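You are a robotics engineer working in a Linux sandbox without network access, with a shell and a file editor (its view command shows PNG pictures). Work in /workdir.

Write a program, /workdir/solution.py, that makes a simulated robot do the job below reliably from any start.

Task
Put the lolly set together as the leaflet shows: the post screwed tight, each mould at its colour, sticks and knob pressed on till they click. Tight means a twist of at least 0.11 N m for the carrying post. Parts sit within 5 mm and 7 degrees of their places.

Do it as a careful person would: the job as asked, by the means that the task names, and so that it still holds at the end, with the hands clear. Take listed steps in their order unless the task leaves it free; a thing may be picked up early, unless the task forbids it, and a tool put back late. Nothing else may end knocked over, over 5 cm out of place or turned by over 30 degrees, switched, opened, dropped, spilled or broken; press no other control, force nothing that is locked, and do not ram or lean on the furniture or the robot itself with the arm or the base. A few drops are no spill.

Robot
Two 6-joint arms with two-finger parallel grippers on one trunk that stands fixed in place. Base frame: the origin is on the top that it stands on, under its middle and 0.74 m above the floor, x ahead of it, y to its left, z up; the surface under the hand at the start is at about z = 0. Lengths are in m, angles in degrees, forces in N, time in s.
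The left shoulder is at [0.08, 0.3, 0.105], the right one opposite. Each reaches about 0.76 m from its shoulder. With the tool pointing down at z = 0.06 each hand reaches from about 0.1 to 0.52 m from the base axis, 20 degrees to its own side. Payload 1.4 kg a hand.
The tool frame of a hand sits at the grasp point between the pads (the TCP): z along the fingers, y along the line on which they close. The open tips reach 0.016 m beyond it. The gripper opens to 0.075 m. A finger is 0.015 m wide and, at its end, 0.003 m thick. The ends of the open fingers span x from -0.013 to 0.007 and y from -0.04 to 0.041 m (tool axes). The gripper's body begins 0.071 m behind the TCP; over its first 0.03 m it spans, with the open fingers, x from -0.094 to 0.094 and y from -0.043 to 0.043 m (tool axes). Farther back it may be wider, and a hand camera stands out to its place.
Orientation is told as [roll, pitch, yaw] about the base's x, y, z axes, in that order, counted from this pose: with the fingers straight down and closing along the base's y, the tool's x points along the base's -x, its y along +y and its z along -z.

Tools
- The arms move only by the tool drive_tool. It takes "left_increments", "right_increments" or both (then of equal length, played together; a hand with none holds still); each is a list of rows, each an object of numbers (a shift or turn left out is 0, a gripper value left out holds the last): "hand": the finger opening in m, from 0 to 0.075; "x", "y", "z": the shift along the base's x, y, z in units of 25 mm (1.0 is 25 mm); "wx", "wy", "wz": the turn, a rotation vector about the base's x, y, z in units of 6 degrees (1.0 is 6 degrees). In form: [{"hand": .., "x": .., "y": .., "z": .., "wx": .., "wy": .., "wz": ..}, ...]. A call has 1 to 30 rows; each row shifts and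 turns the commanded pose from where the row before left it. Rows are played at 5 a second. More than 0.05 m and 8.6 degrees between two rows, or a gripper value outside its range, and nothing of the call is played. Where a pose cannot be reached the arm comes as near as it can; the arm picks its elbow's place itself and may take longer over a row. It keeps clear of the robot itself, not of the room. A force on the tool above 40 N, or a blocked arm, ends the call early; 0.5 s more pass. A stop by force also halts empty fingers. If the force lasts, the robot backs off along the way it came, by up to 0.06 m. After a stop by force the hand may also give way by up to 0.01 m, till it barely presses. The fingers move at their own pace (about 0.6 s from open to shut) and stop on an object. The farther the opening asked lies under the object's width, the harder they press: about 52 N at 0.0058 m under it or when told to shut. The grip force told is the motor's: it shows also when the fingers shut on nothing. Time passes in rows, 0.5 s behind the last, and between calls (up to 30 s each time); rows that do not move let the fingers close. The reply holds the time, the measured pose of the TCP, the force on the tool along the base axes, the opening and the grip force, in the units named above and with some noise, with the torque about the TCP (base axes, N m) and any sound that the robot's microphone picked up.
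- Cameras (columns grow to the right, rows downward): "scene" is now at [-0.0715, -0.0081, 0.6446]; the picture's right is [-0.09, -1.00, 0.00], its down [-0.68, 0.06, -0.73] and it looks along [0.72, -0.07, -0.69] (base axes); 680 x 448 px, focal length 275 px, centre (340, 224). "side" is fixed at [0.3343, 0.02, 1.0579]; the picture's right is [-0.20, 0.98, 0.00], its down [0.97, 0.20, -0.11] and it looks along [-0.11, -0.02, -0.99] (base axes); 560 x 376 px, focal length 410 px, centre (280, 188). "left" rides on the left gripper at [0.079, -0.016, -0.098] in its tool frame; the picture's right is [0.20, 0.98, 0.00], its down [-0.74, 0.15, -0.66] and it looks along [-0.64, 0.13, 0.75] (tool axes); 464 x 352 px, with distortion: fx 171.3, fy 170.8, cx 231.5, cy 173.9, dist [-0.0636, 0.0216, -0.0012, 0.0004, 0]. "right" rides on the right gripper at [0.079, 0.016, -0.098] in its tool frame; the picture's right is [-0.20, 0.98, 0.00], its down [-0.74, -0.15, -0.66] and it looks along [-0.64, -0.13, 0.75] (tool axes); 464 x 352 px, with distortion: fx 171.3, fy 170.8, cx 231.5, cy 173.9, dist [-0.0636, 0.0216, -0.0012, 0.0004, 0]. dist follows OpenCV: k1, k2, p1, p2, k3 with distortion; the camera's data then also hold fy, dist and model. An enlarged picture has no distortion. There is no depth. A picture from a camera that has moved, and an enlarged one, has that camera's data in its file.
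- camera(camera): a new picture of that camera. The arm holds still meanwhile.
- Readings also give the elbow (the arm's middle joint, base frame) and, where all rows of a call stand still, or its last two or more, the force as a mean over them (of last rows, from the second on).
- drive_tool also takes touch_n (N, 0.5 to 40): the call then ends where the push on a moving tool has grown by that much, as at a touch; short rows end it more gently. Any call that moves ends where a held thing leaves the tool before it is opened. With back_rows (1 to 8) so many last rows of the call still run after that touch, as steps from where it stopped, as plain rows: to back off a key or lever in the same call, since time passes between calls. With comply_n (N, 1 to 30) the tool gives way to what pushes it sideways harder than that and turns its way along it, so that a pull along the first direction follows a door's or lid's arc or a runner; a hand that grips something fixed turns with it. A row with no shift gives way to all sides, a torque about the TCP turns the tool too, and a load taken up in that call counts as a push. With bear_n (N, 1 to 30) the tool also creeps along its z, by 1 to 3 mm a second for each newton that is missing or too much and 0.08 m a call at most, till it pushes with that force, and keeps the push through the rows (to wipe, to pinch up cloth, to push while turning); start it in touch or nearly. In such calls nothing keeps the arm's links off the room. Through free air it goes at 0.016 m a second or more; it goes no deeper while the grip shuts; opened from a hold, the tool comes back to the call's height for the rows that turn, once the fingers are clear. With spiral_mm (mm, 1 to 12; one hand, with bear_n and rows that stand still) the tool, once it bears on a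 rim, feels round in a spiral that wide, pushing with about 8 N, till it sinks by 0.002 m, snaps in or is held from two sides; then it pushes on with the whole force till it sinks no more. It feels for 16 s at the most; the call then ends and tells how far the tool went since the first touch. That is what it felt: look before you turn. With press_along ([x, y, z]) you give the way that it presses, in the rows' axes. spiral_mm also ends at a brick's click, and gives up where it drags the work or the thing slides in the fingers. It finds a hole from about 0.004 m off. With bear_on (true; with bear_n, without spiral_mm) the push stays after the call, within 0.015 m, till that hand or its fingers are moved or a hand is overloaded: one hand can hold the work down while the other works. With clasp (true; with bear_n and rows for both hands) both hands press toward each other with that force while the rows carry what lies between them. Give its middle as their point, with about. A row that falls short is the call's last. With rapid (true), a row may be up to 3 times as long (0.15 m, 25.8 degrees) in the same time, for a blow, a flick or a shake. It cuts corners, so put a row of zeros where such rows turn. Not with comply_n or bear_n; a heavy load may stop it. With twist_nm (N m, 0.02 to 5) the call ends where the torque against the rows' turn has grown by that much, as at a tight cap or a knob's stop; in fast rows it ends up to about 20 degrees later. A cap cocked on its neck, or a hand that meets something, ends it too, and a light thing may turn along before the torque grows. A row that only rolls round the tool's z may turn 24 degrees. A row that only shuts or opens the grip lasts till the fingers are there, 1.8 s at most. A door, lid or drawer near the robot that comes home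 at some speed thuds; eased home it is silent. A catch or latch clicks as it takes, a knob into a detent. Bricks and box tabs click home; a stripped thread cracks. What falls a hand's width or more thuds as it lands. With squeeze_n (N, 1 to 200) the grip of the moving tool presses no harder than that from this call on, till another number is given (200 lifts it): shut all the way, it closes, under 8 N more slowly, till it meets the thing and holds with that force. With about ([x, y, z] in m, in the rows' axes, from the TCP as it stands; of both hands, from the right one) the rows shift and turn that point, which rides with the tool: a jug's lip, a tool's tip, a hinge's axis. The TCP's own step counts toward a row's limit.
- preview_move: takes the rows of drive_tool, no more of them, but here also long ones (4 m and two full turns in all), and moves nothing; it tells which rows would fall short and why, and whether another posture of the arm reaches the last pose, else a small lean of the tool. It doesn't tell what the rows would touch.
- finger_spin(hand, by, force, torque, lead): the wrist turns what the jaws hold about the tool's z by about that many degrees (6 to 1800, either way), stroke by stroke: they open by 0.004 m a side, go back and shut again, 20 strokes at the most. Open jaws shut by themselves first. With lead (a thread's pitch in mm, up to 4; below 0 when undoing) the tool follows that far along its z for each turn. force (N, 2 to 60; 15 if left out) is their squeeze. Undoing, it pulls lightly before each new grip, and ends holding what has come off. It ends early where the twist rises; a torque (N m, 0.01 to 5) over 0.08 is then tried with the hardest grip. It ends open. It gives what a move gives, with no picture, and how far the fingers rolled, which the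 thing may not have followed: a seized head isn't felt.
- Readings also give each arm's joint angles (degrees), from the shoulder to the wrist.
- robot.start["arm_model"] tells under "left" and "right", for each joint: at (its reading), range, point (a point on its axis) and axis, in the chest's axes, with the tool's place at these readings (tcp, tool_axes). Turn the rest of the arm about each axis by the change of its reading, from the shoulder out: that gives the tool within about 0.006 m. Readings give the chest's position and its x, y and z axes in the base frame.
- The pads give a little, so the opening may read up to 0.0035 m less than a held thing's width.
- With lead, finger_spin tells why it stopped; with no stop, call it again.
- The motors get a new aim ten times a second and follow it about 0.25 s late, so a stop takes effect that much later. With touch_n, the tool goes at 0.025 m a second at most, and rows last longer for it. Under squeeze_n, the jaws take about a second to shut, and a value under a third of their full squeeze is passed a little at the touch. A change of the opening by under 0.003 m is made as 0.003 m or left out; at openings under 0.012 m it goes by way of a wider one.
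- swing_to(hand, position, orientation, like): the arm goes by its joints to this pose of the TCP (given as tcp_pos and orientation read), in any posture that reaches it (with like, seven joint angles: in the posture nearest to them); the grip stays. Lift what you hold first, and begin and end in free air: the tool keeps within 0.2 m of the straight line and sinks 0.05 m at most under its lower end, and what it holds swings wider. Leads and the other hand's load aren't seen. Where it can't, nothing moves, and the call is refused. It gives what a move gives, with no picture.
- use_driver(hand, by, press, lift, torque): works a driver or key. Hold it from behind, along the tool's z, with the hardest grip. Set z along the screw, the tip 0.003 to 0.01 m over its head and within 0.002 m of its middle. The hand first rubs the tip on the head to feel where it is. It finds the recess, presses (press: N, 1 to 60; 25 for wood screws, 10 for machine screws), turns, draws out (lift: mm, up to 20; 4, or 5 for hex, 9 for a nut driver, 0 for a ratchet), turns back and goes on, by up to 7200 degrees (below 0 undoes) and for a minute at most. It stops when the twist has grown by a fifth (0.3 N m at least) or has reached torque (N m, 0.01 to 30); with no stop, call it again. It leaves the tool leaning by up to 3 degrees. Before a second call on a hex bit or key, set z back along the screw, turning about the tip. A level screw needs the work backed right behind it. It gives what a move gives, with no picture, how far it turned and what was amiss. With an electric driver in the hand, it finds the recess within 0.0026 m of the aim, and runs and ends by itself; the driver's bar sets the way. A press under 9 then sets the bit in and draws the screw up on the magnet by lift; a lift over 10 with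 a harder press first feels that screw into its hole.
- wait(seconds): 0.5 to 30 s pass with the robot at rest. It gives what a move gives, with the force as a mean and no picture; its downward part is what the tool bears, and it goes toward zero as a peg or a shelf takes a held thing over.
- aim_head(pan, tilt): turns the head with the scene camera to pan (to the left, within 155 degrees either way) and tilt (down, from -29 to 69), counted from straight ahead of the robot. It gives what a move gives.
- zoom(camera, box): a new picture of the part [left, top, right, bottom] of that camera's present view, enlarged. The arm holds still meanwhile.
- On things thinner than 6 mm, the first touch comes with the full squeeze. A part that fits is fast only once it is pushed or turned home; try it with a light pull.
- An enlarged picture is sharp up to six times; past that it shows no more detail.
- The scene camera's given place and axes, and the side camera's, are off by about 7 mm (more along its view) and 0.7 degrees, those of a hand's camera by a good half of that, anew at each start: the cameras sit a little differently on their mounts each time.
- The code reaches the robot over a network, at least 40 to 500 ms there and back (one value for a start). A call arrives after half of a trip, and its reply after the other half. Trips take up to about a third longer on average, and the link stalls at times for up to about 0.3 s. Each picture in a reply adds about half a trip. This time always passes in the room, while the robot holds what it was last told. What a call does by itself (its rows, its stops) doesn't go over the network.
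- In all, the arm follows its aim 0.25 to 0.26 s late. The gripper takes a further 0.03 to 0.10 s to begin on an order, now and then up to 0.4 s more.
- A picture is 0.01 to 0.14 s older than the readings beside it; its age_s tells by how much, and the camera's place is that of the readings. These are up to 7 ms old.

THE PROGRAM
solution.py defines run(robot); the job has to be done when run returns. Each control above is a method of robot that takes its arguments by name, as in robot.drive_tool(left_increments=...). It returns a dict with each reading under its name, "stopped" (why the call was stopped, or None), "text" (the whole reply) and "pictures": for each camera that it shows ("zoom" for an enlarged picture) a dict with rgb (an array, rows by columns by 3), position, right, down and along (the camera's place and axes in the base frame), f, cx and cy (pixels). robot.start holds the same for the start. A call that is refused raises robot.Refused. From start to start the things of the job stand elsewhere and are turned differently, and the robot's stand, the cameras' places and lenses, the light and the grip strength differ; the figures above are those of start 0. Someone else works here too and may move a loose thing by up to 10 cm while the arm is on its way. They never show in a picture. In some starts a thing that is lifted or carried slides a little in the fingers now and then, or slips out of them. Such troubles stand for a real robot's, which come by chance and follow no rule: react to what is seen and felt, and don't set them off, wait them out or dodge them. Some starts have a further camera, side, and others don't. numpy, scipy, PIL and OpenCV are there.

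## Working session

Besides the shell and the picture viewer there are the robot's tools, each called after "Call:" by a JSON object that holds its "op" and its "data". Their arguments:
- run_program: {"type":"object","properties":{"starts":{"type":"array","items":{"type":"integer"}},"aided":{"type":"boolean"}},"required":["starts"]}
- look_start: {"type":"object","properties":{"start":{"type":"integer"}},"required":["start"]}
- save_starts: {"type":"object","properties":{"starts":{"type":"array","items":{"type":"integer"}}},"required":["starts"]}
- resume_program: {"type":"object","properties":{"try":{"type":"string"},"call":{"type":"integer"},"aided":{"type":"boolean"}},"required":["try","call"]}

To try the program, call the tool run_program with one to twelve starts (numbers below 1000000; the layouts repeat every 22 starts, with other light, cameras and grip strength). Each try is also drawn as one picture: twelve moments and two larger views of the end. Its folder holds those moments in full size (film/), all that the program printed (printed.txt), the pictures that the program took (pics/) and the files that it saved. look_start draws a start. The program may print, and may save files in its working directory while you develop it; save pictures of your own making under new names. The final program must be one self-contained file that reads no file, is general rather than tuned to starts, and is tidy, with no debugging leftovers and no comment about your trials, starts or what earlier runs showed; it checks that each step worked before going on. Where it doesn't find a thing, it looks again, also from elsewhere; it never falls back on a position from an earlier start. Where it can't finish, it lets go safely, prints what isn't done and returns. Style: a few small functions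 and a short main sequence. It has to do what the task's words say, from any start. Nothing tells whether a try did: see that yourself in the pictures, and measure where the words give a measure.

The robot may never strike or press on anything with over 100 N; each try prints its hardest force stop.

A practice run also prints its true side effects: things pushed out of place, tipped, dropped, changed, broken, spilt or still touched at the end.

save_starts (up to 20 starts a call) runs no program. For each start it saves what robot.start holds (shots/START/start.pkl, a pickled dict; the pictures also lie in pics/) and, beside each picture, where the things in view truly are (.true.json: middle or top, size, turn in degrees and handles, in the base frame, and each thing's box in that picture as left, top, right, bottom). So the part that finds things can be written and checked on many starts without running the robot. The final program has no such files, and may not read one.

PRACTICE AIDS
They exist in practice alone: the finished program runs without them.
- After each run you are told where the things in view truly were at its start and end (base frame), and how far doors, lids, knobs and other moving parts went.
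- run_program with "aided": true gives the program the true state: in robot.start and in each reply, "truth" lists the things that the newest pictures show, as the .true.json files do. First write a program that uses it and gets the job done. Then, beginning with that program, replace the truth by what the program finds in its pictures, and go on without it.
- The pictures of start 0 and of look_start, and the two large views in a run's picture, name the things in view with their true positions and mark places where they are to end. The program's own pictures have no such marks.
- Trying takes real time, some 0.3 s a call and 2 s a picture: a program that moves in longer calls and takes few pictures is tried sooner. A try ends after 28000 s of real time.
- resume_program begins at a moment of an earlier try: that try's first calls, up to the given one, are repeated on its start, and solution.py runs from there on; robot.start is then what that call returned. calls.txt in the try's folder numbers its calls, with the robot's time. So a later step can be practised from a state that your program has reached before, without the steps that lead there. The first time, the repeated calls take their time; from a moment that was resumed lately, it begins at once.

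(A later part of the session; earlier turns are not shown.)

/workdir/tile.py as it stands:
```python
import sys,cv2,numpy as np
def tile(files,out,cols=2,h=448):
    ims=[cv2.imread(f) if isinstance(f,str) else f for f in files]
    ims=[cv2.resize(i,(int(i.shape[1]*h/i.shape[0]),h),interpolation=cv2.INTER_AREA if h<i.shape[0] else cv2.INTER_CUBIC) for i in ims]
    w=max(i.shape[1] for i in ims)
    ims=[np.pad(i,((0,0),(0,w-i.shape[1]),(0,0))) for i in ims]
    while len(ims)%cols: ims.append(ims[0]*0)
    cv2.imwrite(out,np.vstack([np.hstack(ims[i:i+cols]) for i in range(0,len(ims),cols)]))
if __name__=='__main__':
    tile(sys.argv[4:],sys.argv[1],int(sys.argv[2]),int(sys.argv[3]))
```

```bash
cd /workdir && cat src/survey.py src/calibrate.py src/expkit.py src/devkit.py; cat lg.sh; ls
```

```text
# ---------------------------------------------------------------- finding the things

TABLE = box((0.08, 0.5), (-0.48, 0.44), (0, 0.1))
YAWS = [turn("z", yaw) for yaw in range(0, 360, 15)]
RACKS = ["low rack", "tall rack"]
RESTING, LEANING = (10, 10, 0.3, 0.3, 0.3, 12), (20, 20, 20, 20, 20, 20)  # how far off a guess may be


class Head:
    """The scene camera, which stays as it is aimed."""

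    def __init__(self, robot):
        self.robot, self.fix, self.white = robot, np.eye(4), 1.0
        robot.aim_head(pan=0, tilt=55)
        self.lens = robot.camera(camera="scene")["pictures"]["scene"]
        self.white = white_of(self.look(TABLE, 0).rgb)

    def look(self, points, border=0.15):
        box_ = zoom_box(self.lens, self.fix @ camera_frame(self.lens), points, border)
        picture = self.robot.zoom(camera="scene", box=box_)["pictures"]["zoom"]
        return View(picture, self.fix @ camera_frame(picture), self.white)

    def level_on(self, stand):
        """Set the camera's frame right so that the stand lies flat on the table, and give the stand's pose."""
        seen = fit([self.look(apply(stand, STAND.corners))], STAND, "white", stand, (20, 20, 20, 1.5, 1.5, 2)).at
        flat = shift(*seen[:2, 3]) @ turn("z", yaw_of(seen))
        self.fix = flat @ inv(seen) @ self.fix
        return flat


def on_table(point):
    return bool(np.all(np.abs(point[:2] - TABLE[:, :2].mean(0)) < np.ptp(TABLE[:, :2], axis=0) / 2 + 0.06))


def stand_guesses(view):
    """Poses at which the deck's pattern of pockets shows, with the labels' colours the right way round."""
    x, y = np.meshgrid(np.arange(-116, 117, 2), np.arange(-76, 77, 2), indexing="ij")
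    holes = sum((np.abs(x - a) < 22) & (np.abs(y - b) < 13) for a, b in POCKETS.values())
    pattern = ((np.abs(x) < 110) & (np.abs(y) < 70) & (holes == 0)).astype(np.float32)
    x, y = np.meshgrid(*[np.arange(-0.36, 0.36, 0.002)] * 2, indexing="ij")
    found = []
    for yaw in range(0, 180, 4):
        frame = shift(0.3) @ turn("z", yaw)
        top = sample(view.likeness("white"), view.project(apply(frame, np.dstack([x, y, 0 * x + DECK / 1000]))))
        _, score, _, (j, i) = cv2.minMaxLoc(cv2.matchTemplate(top, pattern - pattern.mean(), cv2.TM_CCOEFF))
        found.append((score, frame @ shift(x[i, j] + 0.116, y[i, j] + 0.076)))

    def labelled(at):
        spots = {colour: box(a + np.arange(-12, 13, 6), b * 61 / ROW + np.arange(-4, 5, 2), [DECK]) / 1000
                 for colour, (a, b) in POCKETS.items()}
        return sum(sample(view.likeness(colour), view.project(apply(at, points))[None]).mean()
                   for colour, points in spots.items())

    return [max(at, at @ turn("z", 180), key=labelled) for _, at in sorted(found, key=lambda item: -item[0])[:3]]


def silhouette(view, shape, at, corner, size):
    """The pixels, in a square of the view, of what shows of a shape above the rack that it may hang in."""
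    mask = np.zeros((size, size), np.uint8)
    for piece in shape.pieces[:2] if shape is STICK and tilt_of(at) < 20 else shape.pieces:
        outline = cv2.convexHull(np.round((view.project(apply(at, piece)) - corner) * 8).astype(np.int32))
        cv2.fillConvexPoly(mask, outline, 1, shift=3)
    return mask


def centred(view, pixel, shape, at):
    """The pose, shifted on its level till the shape's middle is seen at the pixel."""
    middle = apply(at, shape.centre)
    return pose(view.on_level(pixel, middle[2]) - middle) @ at


def laid(view, pixel, shape, rest, things):
    """The same for a pose of rest, on the highest top that is seen there, or on the table."""
    for level in (0.064, 0.034, 0.014):
        at = centred(view, pixel, shape, raised(rest, level))
        spot = [*apply(at, shape.centre)[:2], level]
        if any(abs(SHAPES[name].distance(apply(inv(things[name]), [spot]))[0]) < 0.002 for name in RACKS + ["stand"] if name in things):
            return at
    return centred(view, pixel, shape, rest)


def coloured_guesses(view, name, things):
    """Poses at which a part covers a patch of its colour that no other thing explains, the best covers first."""
    kind, found, coloured = kind_of(name), [], (view.likeness(COLOURS[name]) > 0.5).astype(np.uint8)
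    for other, at in things.items():
        if other != name and COLOURS[other] == COLOURS[name]:
            taken = silhouette(view, SHAPES[other], at, 0, view.size[0])[:view.size[1]]
            coloured[cv2.dilate(taken, np.ones((3, 3))) > 0] = 0
    count, labels, stats, middles = cv2.connectedComponentsWithStats(coloured)
    for k in range(1, count):
        place = view.on_level(middles[k], 0.04)
        scale = view.f / np.linalg.norm(place - view.frame[:3, 3])
        if not on_table(place) or not 3.5e-4 < stats[k, cv2.CC_STAT_AREA] / scale ** 2 < 0.012:
            continue
        size = int(3 * kind.shape.radius * scale)
        corner = np.round(middles[k] - size / 2).astype(int)
        patch = np.pad(labels == k, size)[corner[1] + size:corner[1] + 2 * size, corner[0] + size:corner[0] + 2 * size]
        rests = [laid(view, middles[k], kind.shape, rest, things) for rest in kind.rests]
        for rest in rests + [shift(z=kind.slots[0][2, 3])] * (kind.rack not in things):
            for yaw in YAWS[:len(YAWS) // 2 if rest[2, 2] ** 2 > 0.99 else None]:
                at = centred(view, middles[k], kind.shape, yaw @ rest)
                off = np.argwhere(silhouette(view, kind.shape, at, corner, size)).mean(0)[::-1] + corner - middles[k]
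                at = centred(view, middles[k] - off, kind.shape, at)
                mask = silhouette(view, kind.shape, at, corner, size) > 0
                found.append(((mask & patch).sum() / (mask | patch).sum(), at))
    return [at for _, at in sorted(found, key=lambda item: -item[0])]


def knob_guesses(view, things):
    """Poses at which the knob's ball fills a pale circle."""
    radius = 0.017 * view.f / np.linalg.norm(view.on_level(view.middle, 0.04) - view.frame[:3, 3])
    circles = cv2.HoughCircles(np.clip(view.rgb.min(2), 0, 255).astype(np.uint8), cv2.HOUGH_GRADIENT, 1, radius, param1=50,
                               param2=8, minRadius=int(0.7 * radius), maxRadius=int(1.4 * radius) + 1)
    pixels = [p[:2] for p in (circles[0] if circles is not None else [])
              if on_table(view.on_level(p[:2], 0.04)) and view.likeness("white")[int(p[1]), int(p[0])] > 0.4]
    upright, lying = KINDS["knob"].rests
    return [laid(view, pixel, KNOB, rest, things) for pixel in pixels[:10] for rest in [upright] + [yaw @ lying for yaw in YAWS[::2]]]


def rack_guesses(things, rack):
    """Poses at which the parts that stand upright are in the rack's slots, the best filled first."""
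    parts = [(at, kind_of(name)) for name, at in things.items()
             if name in SEATS and kind_of(name).rack == rack and abs(at[2, 3] - kind_of(name).slots[0][2, 3]) < 0.008]

    def gaps(guess):
        return [min(np.linalg.norm((guess @ slot - at)[:2, 3]) for slot in kind.slots) for at, kind in parts]

    guesses = [shift(*at[:2, 3], slot[2, 3]) @ turn("z", yaw_of(at) + flip) @ inv(slot)
               for at, kind in parts if kind.copies == 2 for slot in kind.slots for flip in (0, 180)]
    around = [shift(*step) @ things[rack] for step in box(*[np.arange(-0.09, 0.1, 0.03)] * 2, [0])] if rack in things else []
    return sorted(guesses, key=lambda guess: np.minimum(gaps(guess), 0.02).sum())[:6] + around


def guesses_for(cell, view, name):
    """The places made for a thing, and the poses at which the view seems to show it."""
    things = cell.things
    if name not in SEATS:
        return [], stand_guesses(view) if name == "stand" else rack_guesses(things, name)
    places = cell.slots(name) + ([seat_of(name, things)] if SEATS[name][0] in things else [])
    return places, knob_guesses(view, things) if name == "knob" else coloured_guesses(view, name, things)[:10]


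def fit_thing(cell, view, name, at, slack, search=0.008, pivot=None):
    """Fit a thing in a view, leaving out what the other things and the robot hide of it."""
    view.blockers = in_the_way(cell.bodies(name, at), view.frame[:3, 3], SHAPES[name], at)
    pivot = pose(apply(at, SHAPES[name].centre)) if pivot is None else pivot
    return fit([view], SHAPES[name], COLOURS[name], at, slack, pivot, search)


def in_the_way(bodies, eye, shape, at):
    """Those of the bodies that may hide a part of the shape from the eye."""
    sight = apply(at, shape.centre) - eye
    near = []
    for other, place in bodies:
        middle = apply(place, other.centre) - eye
        share = np.clip(middle @ sight / (sight @ sight), 0, 1)
        if (np.linalg.norm(middle - share * sight) < other.radius + share * shape.radius
                and other.distance(apply(inv(place), [eye]))[0] > 0.01):
            near.append((other, place, 0.0015 if other in (FINGER, PALM) else 0.0))
    return near


def apart(a, b, shape):
    return np.linalg.norm(apply(a, shape.centre) - apply(b, shape.centre))


def locate(cell, camera, wide, name):
    """Search a wide view for a thing and check the best guesses in a close one. Gives its pose, or None."""
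    shape, (places, guesses) = SHAPES[name], guesses_for(cell, wide, name)

    def merit(found):
        return found.merit() + 0.1 * any(np.abs((found.at - place)[:3, 3] / (2, 2, 1)).max() < 0.003 for place in places)

    fits = sorted((fit_thing(cell, wide, name, at, RESTING, 0.008 if name in SEATS else 0.02) for at in places + guesses),
                  key=merit, reverse=True)
    for _ in range(3):
        if not fits:
            return None
        near = [found.at for found in fits if apart(found.at, fits[0].at, shape) < 0.05][:8]
        fits = [found for found in fits if apart(found.at, fits[0].at, shape) >= 0.05]
        close = camera.look(apply(near[0], shape.corners), 0.3)
        best = max((fit_thing(cell, close, name, at, RESTING, 0.005) for at in near), key=merit)
        if best.share < 0.65 and name in SEATS:
            best = max([best] + [fit_thing(cell, close, name, at, LEANING) for at in near], key=merit)
        if best.share > (0.5 if COLOURS[name] else 0.6) and best.count > 25:
            return best.at
    return None


def look_around(cell, name):
    """Search for a thing with the hands' cameras."""
    for arm, (x, y) in itertools.product(cell.arms, [(0.3, 0.3), (0.3, 0.05), (0.15, 0.15), (0.2, 0.42)]):
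        spot = np.array([x, y * np.sign(arm.base[1, 3]), 0.03])
        for q in viewpoints(arm, cell.room(arm), spot, 1) if arm.calibrated and not arm.holds else []:
            travel(cell, arm, q)
            arm.settle(arm.tool(q), 0.004)
            found = locate(cell, arm, arm.look(spot + box(*[(-0.15, 0.15)] * 2, [0])), name)
            if found is not None:
                return found
    raise Trouble("the %s is nowhere to be seen" % name)


def still_there(cell, view, name):
    at = cell.things[name]
    found = fit_thing(cell, view, name, at, (3, 3, 1, 1, 1, 3), 0.0)
    return found.hidden() or found.share > 0.5 and apart(found.at, at, SHAPES[name]) < 0.004


def find_stand(cell, wide):
    at = locate(cell, cell.head, wide, "stand")
    at = look_around(cell, "stand") if at is None else at
    if not any(arm.calibrated for arm in cell.arms):
        at = cell.head.level_on(at)
    cell.place("stand", at)


def survey(cell):
    """Park the arms and bring the places of all things up to date."""
    for arm in cell.arms:
        park(cell, arm)
    find_stand(cell, cell.head.look(TABLE, 0))
    if cell.seated:
        close = cell.head.look(apply(cell.things["stand"], box((-0.11, 0.11), (-0.07, 0.07), (0, 0.2))), 0)
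        cell.seated = [name for name in cell.seated if still_there(cell, close, name)]
    wide = cell.head.look(TABLE, 0)
    lost = [name for name in RACKS + ORDER if name not in cell.seated and not cell.holder(name)
            and not (name in cell.things and still_there(cell, wide, name))]
    parts = [name for name in lost if name in SEATS]
    cell.things = {name: at for name, at in cell.things.items() if name not in parts}
    for name in parts:
        if kind_of(name).copies == 2 and kind_of(name).rack in lost:
            others = {other: at for other, at in cell.things.items() if other not in RACKS}
            for at in coloured_guesses(wide, name, others)[:1]:
                cell.things[name] = fit_thing(cell, wide, name, at, RESTING).at
    for name in lost:
        at = locate(cell, cell.head, wide, name)
        if at is not None:
            cell.things[name] = at
        elif name in parts:
            cell.things.pop(name, None)

# ---------------------------------------------------------------- measuring the arms' errors on the stand


def aimed(eye, target, roll, above):
    """A camera frame at the eye that shows the target so many degrees above its middle."""
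    ahead = unit(target - eye)
    right = unit(np.cross(ahead, UP))
    return pose(eye, np.c_[right, np.cross(ahead, right), ahead]) @ turn("z", roll) @ turn("x", -above)


def viewpoints(arm, room, centre, count):
    """Postures, as unlike as may be, from which the hand's camera sees a spot on the table."""
    random, found = np.random.default_rng(1), []
    home = np.degrees(np.arctan2(*(arm.base[:3, 3] - centre)[1::-1]))
    hand = hand_points(arm.side, 0.075)
    for _ in range(6000):
        around, above, far, roll, aside = random.uniform((-90, 20, 0.2, 120, -30), (90, 75, 0.38, 240, 30))
        eye = centre + apply(turn("z", home + around) @ turn("y", -above), (far, 0, 0))
        q = arm.solve(aimed(eye, centre, roll, 22) @ turn("y", aside) @ inv(arm.mount), 8)
        if q is not None and arm.tool(q)[2, 3] > 0.18 and room.clearance(q, hand, 0.06) >= 0.06:
            found.append(q)
            if len(found) == 6 * count:
                break
    if not found:
        return []
    chosen = [min(found, key=lambda q: np.abs(q[4:]).sum())]
    while len(chosen) < count:
        chosen.append(max(found, key=lambda q: np.linalg.norm((chosen - q) * (1.5, 1.5, 1.5, 1, 1, 0.6), axis=1).min()))
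    tour = [chosen.pop(0)]
    while chosen:
        tour.append(chosen.pop(int(np.argmin(np.abs(chosen - tour[-1]).max(1)))))
    return tour


def sight_stand(view, stand, wide):
    """The stand's fit in a view whose camera may be well off."""
    best = None
    for nod, roll in [(0, 0)] + [(n, r) for n in (-5, 0, 5, 10, -10) for r in (0, -5, 5)] * wide:
        askew = view.frame @ shift(y=0.1, z=-0.1) @ turn("x", nod) @ turn("z", roll) @ shift(y=-0.1, z=0.1) @ inv(view.frame)
        found = fit([view], STAND, "white", askew @ stand, (40, 40, 40, 6, 6, 6), search=0.04 if wide else 0.015, reach=0.012)
        if best is None or found.count > best.count:
            best = found
        if best.share > 0.85:
            break
    return best


def adjust(arm, sights, stand):
    """Set the arm's errors so that all its sights of the stand agree with where that is."""
    top = shift(z=DECK / 1000)

    def misses(errors):
        arm.set_errors(errors)
        rows = [(errors - ERRORS) / ERROR_SPREAD]
        for q, seen in sights:
            miss = step_between(stand @ top, arm.eye(q) @ seen @ top)
            miss = np.r_[miss[:3] * 1000, np.degrees(miss[3:]) * 5] / 0.6
            rows.append(miss / (1 + miss @ miss / 30) ** 0.25)
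        return np.concatenate(rows)

    arm.set_errors(least_squares(misses, arm.errors).x)


def calibrate(cell, arm):
    """Measure an arm's errors from views of the stand, which has to stay where it is meanwhile."""
    sights, stand = [], cell.things["stand"]
    room, hand = cell.room(arm), hand_points(arm.side, 0.075)
    arm.set_errors(ERRORS)
    for posture in viewpoints(arm, room, apply(stand, STAND.centre), 12):
        room.travel(posture, hand, 0.05)
        arm.settle(arm.tool(posture), 0.01)
        picture, q = arm.snap(apply(stand, STAND.corners), 0.1 if len(sights) > 1 else 0.6)
        if not sights:
            arm.white = white_of(picture["rgb"])
        view = View(picture, arm.eye(q), arm.white)
        found = sight_stand(view, stand, len(sights) < 2)
        if found.share > 0.6 and found.count > 150:
            sights.append((q, inv(view.frame) @ found.at))
            adjust(arm, sights, stand)
    room.travel(arm.park, hand, 0.05)
    if len(sights) < 7 or not still_there(cell, cell.head.look(apply(stand, STAND.corners)), "stand"):
        arm.set_errors(ERRORS)
        raise Trouble("the %s hand's camera did not find the stand where it was" % arm.side)
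    arm.calibrated = True
import traceback
_fit_thing=fit_thing;LAST=[]
def fit_thing(cell,view,name,at,slack,search=0.008,pivot=None):
    f=_fit_thing(cell,view,name,at,slack,search,pivot);LAST.append((view,name,at,slack,search,pivot,f,list(view.blockers)));return f
def report(tag,rec,keep=False):
    view,name,at,slack,search,pivot,f,bl=rec;view.blockers=bl;shape=SHAPES[name];c=pose(shape.centre);tr=TRUTH.get(name)
    n=save(tag+' '+name,overlay(view,[(shape,at,(255,0,0)),(shape,f.at,(0,0,255))],2 if view.size[0]<500 else 1))
    log('fit',tag,name,'pic',n,'share %.2f n %d/%d'%(f.share,f.count,f.shown),'moved',D(at@c,f.at@c),'vs truth',D(tr@c,f.at@c) if tr is not None else '')
    if keep or f.share<.7: pickle.dump(dict(rgb=view.rgb.astype('f2'),f=view.f,middle=view.middle,frame=view.frame,tag=name,guess=at,at=f.at,truth=tr,slack=slack,pivot=pivot,search=search,
        blockers=[([k for k,v in globals().items() if v is b[0]][0],)+b[1:] for b in bl]),open('v%03d.pkl'%n,'wb'))
_first_good=first_good
def first_good(fits):
    LAST.clear();f=_first_good(fits);report('hand%d'%len(LAST),next(r for r in LAST if r[6] is f));return f
_still=still_there
def still_there(cell,view,name):
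    ok=_still(cell,view,name);f=LAST[-1][6]
    if not ok or f.share<.65: report('still=%s'%ok,LAST[-1])
    return ok
_locate=locate
def locate(cell,camera,wide,name):
    LAST.clear();t=time.time();at=_locate(cell,camera,wide,name)
    if at is None:
        log('LOCATE failed',name,len(LAST),P(TRUTH[name]) if name in TRUTH else '');save('lost '+name,overlay(wide,[]))
        if LAST: report('lost',max(LAST,key=lambda r:r[6].merit()),True)
    else: report('locate %.1fs'%(time.time()-t),next(r for r in LAST if r[6].at is at))
    return at
def show(x):
    if isinstance(x,Option): return '%s tilt%.0f w%.0f cost%.1f'%(x.arm.side,tilt_of(x.hold@DOWN),x.grip.width*1000,x.cost)
    if isinstance(x,Arm): return x.side+':'+str(x.holds)
    if isinstance(x,np.ndarray) and x.shape==(4,4): return P(x)
    if isinstance(x,(Cell,dict)): return ''
    if isinstance(x,(list,tuple)): return '['+' '.join(show(v) for v in x[:3])+']'
    if isinstance(x,float): return '%.4f'%x
    return str(x)[:40]
def traced(fn):
    def g(*a,**k):
        log('>',fn.__name__.upper(),*[show(x) for x in a]);t=time.time()
        try: r=fn(*a,**k)
        except Trouble as e:
            if not hasattr(e,'seen'): e.seen=1;log('TROUBLE in',fn.__name__,e)
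            raise
        if r is not None: log('<',fn.__name__,show(r),'%.1fs'%(time.time()-t))
        return r
    return g
for _n in 'take let_go lower set_down press_home insert screw_tight stroke_range fasten carry_stand free_hand get_bearings fetch deliver best_station best_waystation look_around calibrate longest_stroke'.split(): globals()[_n]=traced(globals()[_n])
_follow=Arm.follow
def follow(s,tools,**k):
    _follow(s,tools,**k);log('  slid',s.side[0],'z%.0f'%(tools[-1][2,3]*1000),D(tools[-1],s.tool()),st(s),'push %.0f'%s.push)
Arm.follow=follow
_route=Room.route
def route(s,*a):
    t=time.time();w=_route(s,*a);log('  route',s.arm.side[0],len(w),'%.1fs'%(time.time()-t),w[-1].round());return w
Room.route=route
_gb=get_bearings;LIMIT=[7];SURVEY_ONLY=False
def get_bearings(cell):
    LIMIT[0]-=1
    if LIMIT[0]<0: raise KeyboardInterrupt
    if SURVEY_ONLY: survey(cell);raise KeyboardInterrupt
    _gb(cell);log('seated',len(cell.seated),'fast',len(cell.fast),'errors',*[a.errors for a in cell.arms if LIMIT[0]==5])
_run=run
def run(robot):
    t=time.time()
    try: _run(Spy(robot))
    except KeyboardInterrupt: print('too many troubles')
    except Exception: log(traceback.format_exc());print('CRASH',traceback.format_exc()[-300:])
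    log('END real %.0fs'%(time.time()-t))

# ---- dev only
import pickle,time,builtins,os
np.set_printoptions(precision=2,suppress=True,linewidth=220)
_LOG=open('log.txt','w');_T={'t':0,'n':0,'pics':0}
def log(*a): _LOG.write('%6.1f #%d '%(_T['t'],_T['n'])+' '.join(str(x) for x in a)+'\n');_LOG.flush()
def P(t): return '(%.1f %.1f %.1f y%.1f t%.1f)'%(*t[:3,3]*1000,yaw_of(t),tilt_of(t))
def D(a,b): d=step_between(a,b);return '[%.1f %.1f %.1f | %.1f %.1f %.1f]'%(*d[:3]*1000,*np.degrees(d[3:]))
TRUTH={}
def true_name(n): return {'lolly stand':'stand','carrying post':'post','ball knob':'knob','tall drainer':'tall rack','low drainer':'low rack'}.get(n,n.replace(' lolly',''))
def true_pose(t):
    n=true_name(t['name']);c=pose(t['centre'])@turn('z',t['yaw'])
    if 'stick' in n: return c@turn('x',t['tilt'] if t['tilt']>45 else 0)@shift(z=.0085)
    if n=='knob': return c@shift(z=-.0225)
    return c@shift(z=-t['size'][2]/2)
def note_truth(r):
    for t in r.get('truth') or []:
        if true_name(t['name']) in SHAPES: TRUTH[true_name(t['name'])]=true_pose(t);TRUTH['raw '+true_name(t['name'])]=t
class Spy:
    def __init__(s,robot): s.robot,s.start,s.Refused=robot,robot.start,robot.Refused;note_truth(robot.start)
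    def __getattr__(s,k):
        def call(**kw):
            r=getattr(s.robot,k)(**kw);_T['n']+=1;_T['t']=r.get('time',_T['t']);note_truth(r)
            extra={a:b for a,b in r.items() if not a.startswith(('left_','right_','chest','head','left joints','right joints','taken','stop')) and 'times;' not in a and a not in('text','time','pictures','truth','stopped')}
            if k!='preview_move' and (r.get('stopped') or extra): log('  REPLY',k,r.get('stopped'),extra)
            return r
        return call
def overlay(view,items,k=1):
    im=np.ascontiguousarray(np.clip(view.rgb,0,255).astype('u1')[:,:,::-1])
    if k>1: im=cv2.resize(im,None,fx=k,fy=k,interpolation=cv2.INTER_CUBIC)
    for shape,at,col in items:
        for p in visible_edges(view,shape,at)[2]: cv2.circle(im,tuple(np.round(((p+.5)*k-.5)*16).astype(int)),10,col,-1,cv2.LINE_AA,4)
    return im
def save(tag,im):
    _T['pics']+=1;cv2.imwrite('d%03d_%s.jpg'%(_T['pics'],tag.replace(' ','_')),im,[1,88]);return _T['pics']
def tool_at(p,yaw=0,tilt=0): return pose(p)@turn('z',yaw)@turn('y',-tilt)@DOWN
def st(a): r=a.reply;return 'F%s M%s dq%s w%.1f'%(np.array(r.get(a.side+'_mean force',r[a.side+'_wrist_force'])),np.array(r[a.side+'_moment']),inverse(a.base,a.order)-a.joints(),a.width()*1000)
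def raw(n): t=TRUTH['raw '+n];return t['centre'],t['yaw'],t['tilt']
#!/bin/bash
# lg.sh run_start nth-trouble before after
f=runs/$1/log.txt; n=$(grep -n "TROUBLE" $f | sed -n "${2}p" | cut -d: -f1); sed -n "$((n-$3)),$((n+$4))p" $f | sed 's/  */ /g; s/\[ /[/g' | cut -c1-${5:-190}
__pycache__
bias1.py
bias2.py
build.sh
calib.py
calib2.py
calib3.py
calib4.py
dev.py
dims.py
ed.py
knob1.py
knob2.py
lay.py
lg.sh
mock.py
pics
pl1.py
pl2.py
runs
sheet.py
shots
solution.py
src
start0
sv0.py
sv1.py
tile.py
```

```bash
cd /workdir && ls runs | tail -20; for s in 4 7; do echo == $s; grep -n "TROUBLE\|still=False\|LOCATE failed" runs/020_start$s/log.txt | cut -c1-200; done
```

```text
013_start9
014_start1
015_start16
016_start16
017_start16
018_start1
018_start16
018_start9
019_start1
019_start16
019_start2
019_start9
020_start0
020_start10
020_start12
020_start2
020_start3
020_start4
020_start5
020_start7
== 4
7:  16.6 #15 LOCATE failed low rack 12 
398:1427.4 #591 fit still=False stand pic 80 share 0.34 n 136/405 moved [-1.1 -2.0 -0.0 | 0.1 -0.0 0.6] vs truth [-13.6 -4.9 0.0 | 0.1 -0.0 -0.3]
399:1427.4 #591 TROUBLE in deliver the stand has moved
406:1438.8 #600 LOCATE failed low rack 12 (361.0 242.0 0.0 y-88.0 t0.0)
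608:2094.0 #850 fit still=False stand pic 128 share 0.40 n 121/299 moved [-0.1 0.7 0.1 | 0.0 -0.1 0.2] vs truth [-10.4 -1.6 0.1 | 0.0 -0.1 0.1]
609:2094.0 #850 TROUBLE in deliver the stand has moved
616:2105.7 #857 fit still=False post pic 130 share 0.00 n 0/85 moved [0.0 0.0 0.0 | 0.0 0.0 0.0] vs truth [48.2 -297.9 -0.0 | -0.0 0.0 18.2]
617:2105.7 #857 fit still=False knob pic 131 share 0.05 n 4/83 moved [-0.2 -0.6 0.0 | -0.0 0.0 0.0] vs truth [48.0 -298.4 -0.9 | -0.0 0.0 32.1]
621:2105.7 #857 fit still=False yellow stick pic 135 share 0.00 n 0/122 moved [0.0 0.0 0.0 | 0.0 0.0 0.0] vs truth [-54.3 -205.3 -0.5 | -0.0 0.0 -65.9]
622:2105.7 #857 fit still=False orange stick pic 136 share 0.00 n 0/122 moved [0.0 0.0 0.0 | 0.0 0.0 0.0] vs truth [-14.6 -319.2 -0.5 | -0.0 0.0 -65.9]
623:2105.7 #857 fit still=False red stick pic 137 share 0.00 n 0/123 moved [0.0 0.0 0.0 | 0.0 0.0 0.0] vs truth [25.0 -434.1 -0.5 | -0.0 0.0 -64.9]
626:2105.7 #857 fit still=False green mould pic 140 share 0.00 n 0/118 moved [0.0 0.0 0.0 | 0.0 0.0 0.0] vs truth [151.7 -390.4 0.0 | 0.0 0.0 114.1]
627:2105.7 #857 fit still=False purple stick pic 141 share 0.00 n 0/126 moved [0.0 0.0 0.0 | 0.0 0.0 0.0] vs truth [71.4 -161.6 -0.5 | 0.0 0.0 114.1]
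628:2105.7 #857 fit still=False blue stick pic 142 share 0.00 n 0/73 moved [0.0 0.0 0.0 | 0.0 0.0 0.0] vs truth [112.0 -276.5 -0.5 | 0.0 0.0 114.1]
629:2105.7 #858 fit still=False post pic 143 share 0.00 n 0/85 moved [0.0 0.0 0.0 | 0.0 0.0 0.0] vs truth [48.2 -297.9 -0.0 | -0.0 0.0 18.2]
630:2105.7 #858 fit still=False knob pic 144 share 0.08 n 7/83 moved [-0.1 -0.2 -0.0 | -0.0 0.0 -0.0] vs truth [48.1 -298.0 -0.9 | -0.0 0.0 32.0]
631:2105.7 #858 fit still=False yellow stick pic 145 share 0.00 n 0/122 moved [0.0 0.0 0.0 | 0.0 0.0 0.0] vs truth [-54.3 -205.3 -0.5 | -0.0 0.0 -65.9]
632:2105.7 #858 fit still=False orange stick pic 146 share 0.00 n 0/122 moved [0.0 0.0 0.0 | 0.0 0.0 0.0] vs truth [-14.6 -319.2 -0.5 | -0.0 0.0 -65.9]
633:2105.7 #858 fit still=False red stick pic 147 share 0.00 n 0/123 moved [0.0 0.0 0.0 | 0.0 0.0 0.0] vs truth [25.0 -434.1 -0.5 | -0.0 0.0 -64.9]
634:2105.7 #858 fit still=False green mould pic 148 share 0.00 n 0/118 moved [0.0 0.0 0.0 | 0.0 0.0 0.0] vs truth [151.7 -390.4 0.0 | 0.0 0.0 114.1]
635:2105.7 #858 fit still=False purple stick pic 149 share 0.00 n 0/126 moved [0.0 0.0 0.0 | 0.0 0.0 0.0] vs truth [71.4 -161.6 -0.5 | 0.0 0.0 114.1]
636:2105.7 #858 fit still=False blue stick pic 150 share 0.00 n 0/73 moved [0.0 0.0 0.0 | 0.0 0.0 0.0] vs truth [112.0 -276.5 -0.5 | 0.0 0.0 114.1]
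637:2105.7 #859 LOCATE failed low rack 12 (356.0 261.0 0.0 y-94.0 t0.0)
639:2105.7 #862 LOCATE failed post 32 (270.0 37.0 34.0 y52.0 t0.0)
641:2105.7 #865 LOCATE failed knob 179 (270.0 37.0 159.5 y44.0 t0.0)
643:2105.7 #868 LOCATE failed yellow stick 38 (351.0 24.0 94.5 y142.0 t0.0)
645:2105.7 #871 LOCATE failed orange stick 36 (294.0 68.0 94.5 y142.0 t0.0)
647:2105.7 #874 LOCATE failed red stick 36 (237.0 113.0 94.5 y141.0 t0.0)
649:2105.7 #876 LOCATE failed green mould 29 (188.0 50.0 6.0 y-38.0 t0.0)
651:2105.7 #879 LOCATE failed purple stick 38 (303.0 -39.0 94.5 y-38.0 t0.0)
653:2105.7 #882 LOCATE failed blue stick 36 (245.0 6.0 94.5 y-38.0 t0.0)
657:2137.0 #887 LOCATE failed post 6 (270.0 37.0 34.0 y52.0 t0.0)
660:2147.0 #893 LOCATE failed post 32 (270.0 37.0 34.0 y52.0 t0.0)
663:2155.5 #899 LOCATE failed post 32 (270.0 37.0 34.0 y52.0 t0.0)
666:2167.2 #904 LOCATE failed post 6 (270.0 37.0 34.0 y52.0 t0.0)
668:2167.2 #904 TROUBLE in look_around the post is nowhere to be seen
677:2185.7 #914 fit still=False yellow mould pic 178 share 0.00 n 0/119 moved [0.0 0.0 0.0 | 0.0 0.0 0.0] vs truth [-54.0 -205.4 0.0 | -0.0 0.0 -66.0]
678:2185.7 #914 fit still=False orange mould pic 179 share 0.00 n 0/118 moved [0.0 0.0 0.0 | 0.0 0.0 0.0] vs truth [-14.3 -319.3 0.0 | -0.0 0.0 -66.0]
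679:2185.7 #914 fit still=False red mould pic 180 share 0.00 n 0/119 moved [0.0 0.0 0.0 | 0.0 0.0 0.0] vs truth [24.3 -433.2 0.0 | -0.0 0.0 -66.0]
680:2185.7 #914 fit still=False purple mould pic 181 share 0.00 n 0/119 moved [0.0 0.0 0.0 | 0.0 0.0 0.0] vs truth [71.7 -161.7 -0.0 | 0.0 0.0 114.0]
681:2185.7 #914 fit still=False blue mould pic 182 share 0.00 n 0/118 moved [0.0 0.0 0.0 | 0.0 0.0 0.0] vs truth [111.3 -276.6 -0.0 | 0.0 0.0 114.0]
682:2185.7 #915 fit still=False yellow mould pic 183 share 0.00 n 0/119 moved [0.0 0.0 0.0 | 0.0 0.0 0.0] vs truth [-54.0 -205.4 0.0 | -0.0 0.0 -66.0]
683:2185.7 #915 fit still=False orange mould pic 184 share 0.00 n 0/118 moved [0.0 0.0 0.0 | 0.0 0.0 0.0] vs truth [-14.3 -319.3 0.0 | -0.0 0.0 -66.0]
684:2185.7 #915 fit still=False red mould pic 185 share 0.00 n 0/119 moved [0.0 0.0 0.0 | 0.0 0.0 0.0] vs truth [24.3 -433.2 0.0 | -0.0 0.0 -66.0]
685:2185.7 #915 fit still=False purple mould pic 186 share 0.00 n 0/119 moved [0.0 0.0 0.0 | 0.0 0.0 0.0] vs truth [71.7 -161.7 -0.0 | 0.0 0.0 114.0]
686:2185.7 #915 fit still=False blue mould pic 187 share 0.00 n 0/118 moved [0.0 0.0 0.0 | 0.0 0.0 0.0] vs truth [111.3 -276.6 -0.0 | 0.0 0.0 114.0]
687:2185.7 #918 LOCATE failed low rack 12 (356.0 261.0 0.0 y-94.0 t0.0)
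689:2185.7 #921 LOCATE failed post 32 (270.0 37.0 34.0 y52.0 t0.0)
691:2185.7 #924 LOCATE failed knob 173 (270.0 37.0 159.5 y44.0 t0.0)
693:2185.7 #926 LOCATE failed yellow mould 29 (351.0 24.0 6.0 y142.0 t0.0)
695:2185.7 #928 LOCATE failed orange mould 29 (294.0 68.0 6.0 y142.0 t0.0)
697:2185.7 #930 LOCATE failed red mould 29 (238.0 112.0 6.0 y142.0 t0.0)
699:2185.7 #933 LOCATE failed yellow stick 35 (351.0 24.0 94.5 y142.0 t0.0)
701:2185.7 #936 LOCATE failed orange stick 35 (294.0 68.0 94.5 y142.0 t0.0)
703:2185.7 #939 LOCATE failed red stick 35 (237.0 113.0 94.5 y141.0 t0.0)
705:2185.7 #941 LOCATE failed purple mould 29 (303.0 -39.0 6.0 y-38.0 t0.0)
707:2185.7 #943 LOCATE failed blue mould 29 (246.0 6.0 6.0 y-38.0 t0.0)
709:2185.7 #945 LOCATE failed green mould 29 (188.0 50.0 6.0 y-38.0 t0.0)
711:2185.7 #948 LOCATE failed purple stick 35 (303.0 -39.0 94.5 y-38.0 t0.0)
713:2185.7 #951 LOCATE failed blue stick 35 (245.0 6.0 94.5 y-38.0 t0.0)
717:2224.5 #956 LOCATE failed post 6 (270.0 37.0 34.0 y52.0 t0.0)
720:2234.4 #962 LOCATE failed post 32 (270.0 37.0 34.0 y52.0 t0.0)
723:2243.3 #968 LOCATE failed post 32 (270.0 37.0 34.0 y52.0 t0.0)
726:2255.2 #973 LOCATE failed post 6 (270.0 37.0 34.0 y52.0 t0.0)
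728:2255.2 #973 TROUBLE in look_around the post is nowhere to be seen
737:2273.8 #985 LOCATE failed low rack 12 (356.0 261.0 0.0 y-94.0 t0.0)
739:2273.8 #988 LOCATE failed post 32 (270.0 37.0 34.0 y52.0 t0.0)
741:2273.8 #991 LOCATE failed knob 179 (270.0 37.0 159.5 y44.0 t0.0)
743:2273.8 #993 LOCATE failed yellow mould 29 (351.0 24.0 6.0 y142.0 t0.0)
745:2273.8 #995 LOCATE failed orange mould 29 (294.0 68.0 6.0 y142.0 t0.0)
747:2273.8 #997 LOCATE failed red mould 29 (238.0 112.0 6.0 y142.0 t0.0)
749:2273.8 #1000 LOCATE failed yellow stick 35 (351.0 24.0 94.5 y142.0 t0.0)
751:2273.8 #1003 LOCATE failed orange stick 35 (294.0 68.0 94.5 y142.0 t0.0)
753:2273.8 #1006 LOCATE failed red stick 35 (237.0 113.0 94.5 y141.0 t0.0)
755:2273.8 #1008 LOCATE failed purple mould 29 (303.0 -39.0 6.0 y-38.0 t0.0)
757:2273.8 #1010 LOCATE failed blue mould 29 (246.0 6.0 6.0 y-38.0 t0.0)
759:2273.8 #1012 LOCATE failed green mould 29 (188.0 50.0 6.0 y-38.0 t0.0)
761:2273.8 #1015 LOCATE failed purple stick 35 (303.0 -39.0 94.5 y-38.0 t0.0)
763:2273.8 #1018 LOCATE failed blue stick 35 (245.0 6.0 94.5 y-38.0 t0.0)
767:2312.9 #1023 LOCATE failed post 6 (270.0 37.0 34.0 y52.0 t0.0)
770:2322.8 #1029 LOCATE failed post 32 (270.0 37.0 34.0 y52.0 t0.0)
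773:2331.4 #1035 LOCATE failed post 32 (270.0 37.0 34.0 y52.0 t0.0)
776:2343.3 #1040 LOCATE failed post 6 (270.0 37.0 34.0 y52.0 t0.0)
778:2343.3 #1040 TROUBLE in look_around the post is nowhere to be seen
787:2361.8 #1052 LOCATE failed low rack 12 (356.0 261.0 0.0 y-94.0 t0.0)
789:2361.8 #1055 LOCATE failed post 32 (270.0 37.0 34.0 y52.0 t0.0)
791:2361.8 #1058 LOCATE failed knob 179 (270.0 37.0 159.5 y44.0 t0.0)
793:2361.8 #1060 LOCATE failed yellow mould 29 (351.0 24.0 6.0 y142.0 t0.0)
795:2361.8 #1062 LOCATE failed orange mould 29 (294.0 68.0 6.0 y142.0 t0.0)
797:2361.8 #1064 LOCATE failed red mould 29 (238.0 112.0 6.0 y142.0 t0.0)
799:2361.8 #1067 LOCATE failed yellow stick 35 (351.0 24.0 94.5 y142.0 t0.0)
801:2361.8 #1070 LOCATE failed orange stick 35 (294.0 68.0 94.5 y142.0 t0.0)
803:2361.8 #1073 LOCATE failed red stick 35 (237.0 113.0 94.5 y141.0 t0.0)
805:2361.8 #1075 LOCATE failed purple mould 29 (303.0 -39.0 6.0 y-38.0 t0.0)
807:2361.8 #1077 LOCATE failed blue mould 29 (246.0 6.0 6.0 y-38.0 t0.0)
809:2361.8 #1079 LOCATE failed green mould 29 (188.0 50.0 6.0 y-38.0 t0.0)
811:2361.8 #1082 LOCATE failed purple stick 35 (303.0 -39.0 94.5 y-38.0 t0.0)
813:2361.8 #1085 LOCATE failed blue stick 35 (245.0 6.0 94.5 y-38.0 t0.0)
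817:2402.4 #1090 LOCATE failed post 6 (270.0 37.0 34.0 y52.0 t0.0)
820:2412.4 #1096 LOCATE failed post 32 (270.0 37.0 34.0 y52.0 t0.0)
823:2421.3 #1102 LOCATE failed post 32 (270.0 37.0 34.0 y52.0 t0.0)
826:2433.4 #1107 LOCATE failed post 6 (270.0 37.0 34.0 y52.0 t0.0)
828:2433.4 #1107 TROUBLE in look_around the post is nowhere to be seen
836:2452.3 #1116 LOCATE failed stand 6 (270.0 37.0 0.0 y-38.0 t0.0)
840:2461.4 #1121 LOCATE failed stand 6 (270.0 37.0 0.0 y-38.0 t0.0)
843:2472.0 #1127 LOCATE failed stand 6 (270.0 37.0 0.0 y-38.0 t0.0)
846:2480.7 #1132 LOCATE failed stand 6 (270.0 37.0 0.0 y-38.0 t0.0)
849:2492.1 #1137 LOCATE failed stand 6 (270.0 37.0 0.0 y-38.0 t0.0)
851:2492.1 #1137 TROUBLE in look_around the stand is nowhere to be seen
== 7
7:  15.2 #16 LOCATE failed low rack 12 
398:1299.7 #587 fit still=False stand pic 80 share 0.33 n 137/417 moved [-1.8 0.0 -0.1 | -0.0 -0.0 0.5] vs truth [-6.2 -4.1 -0.2 | -0.0 0.0 1.6]
399:1299.7 #587 TROUBLE in deliver the stand has moved
406:1310.1 #594 fit still=False blue mould pic 82 share 0.00 n 1/204 moved [0.2 0.0 0.0 | 0.0 -0.0 -0.0] vs truth [16.7 -10.8 -5.0 | 0.2 0.0 -171.9]
407:1310.1 #594 fit still=False green mould pic 83 share 0.09 n 18/204 moved [-0.8 0.7 -0.0 | -0.0 -0.0 0.1] vs truth [5.9 -22.6 -5.0 | 0.2 0.1 -171.3]
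408:1310.1 #596 LOCATE failed low rack 12 (343.0 244.0 0.0 y-87.0 t0.0)
613:1923.0 #852 fit still=False stand pic 132 share 0.41 n 124/300 moved [-2.2 -0.1 -0.1 | 0.1 -0.0 0.5] vs truth [-7.0 -4.4 -0.2 | 0.1 -0.0 1.6]
614:1923.0 #852 TROUBLE in deliver the stand has moved
650:2010.4 #893 LOCATE failed stand 6 (287.0 19.0 0.0 y-45.0 t0.0)
654:2018.2 #897 LOCATE failed stand 6 (287.0 19.0 0.0 y-45.0 t0.0)
```

```bash
cd /workdir && python3 tile.py /tmp/t.png 2 500 runs/020_start4/d080* runs/020_start4/d128* runs/020_start4/d129* runs/020_start4/d130* && ls runs/020_start4 | grep -v "^d\|^v" 
```

```text
calls.txt
film
film.png
log.txt
pics
printed.txt
solution.py
```

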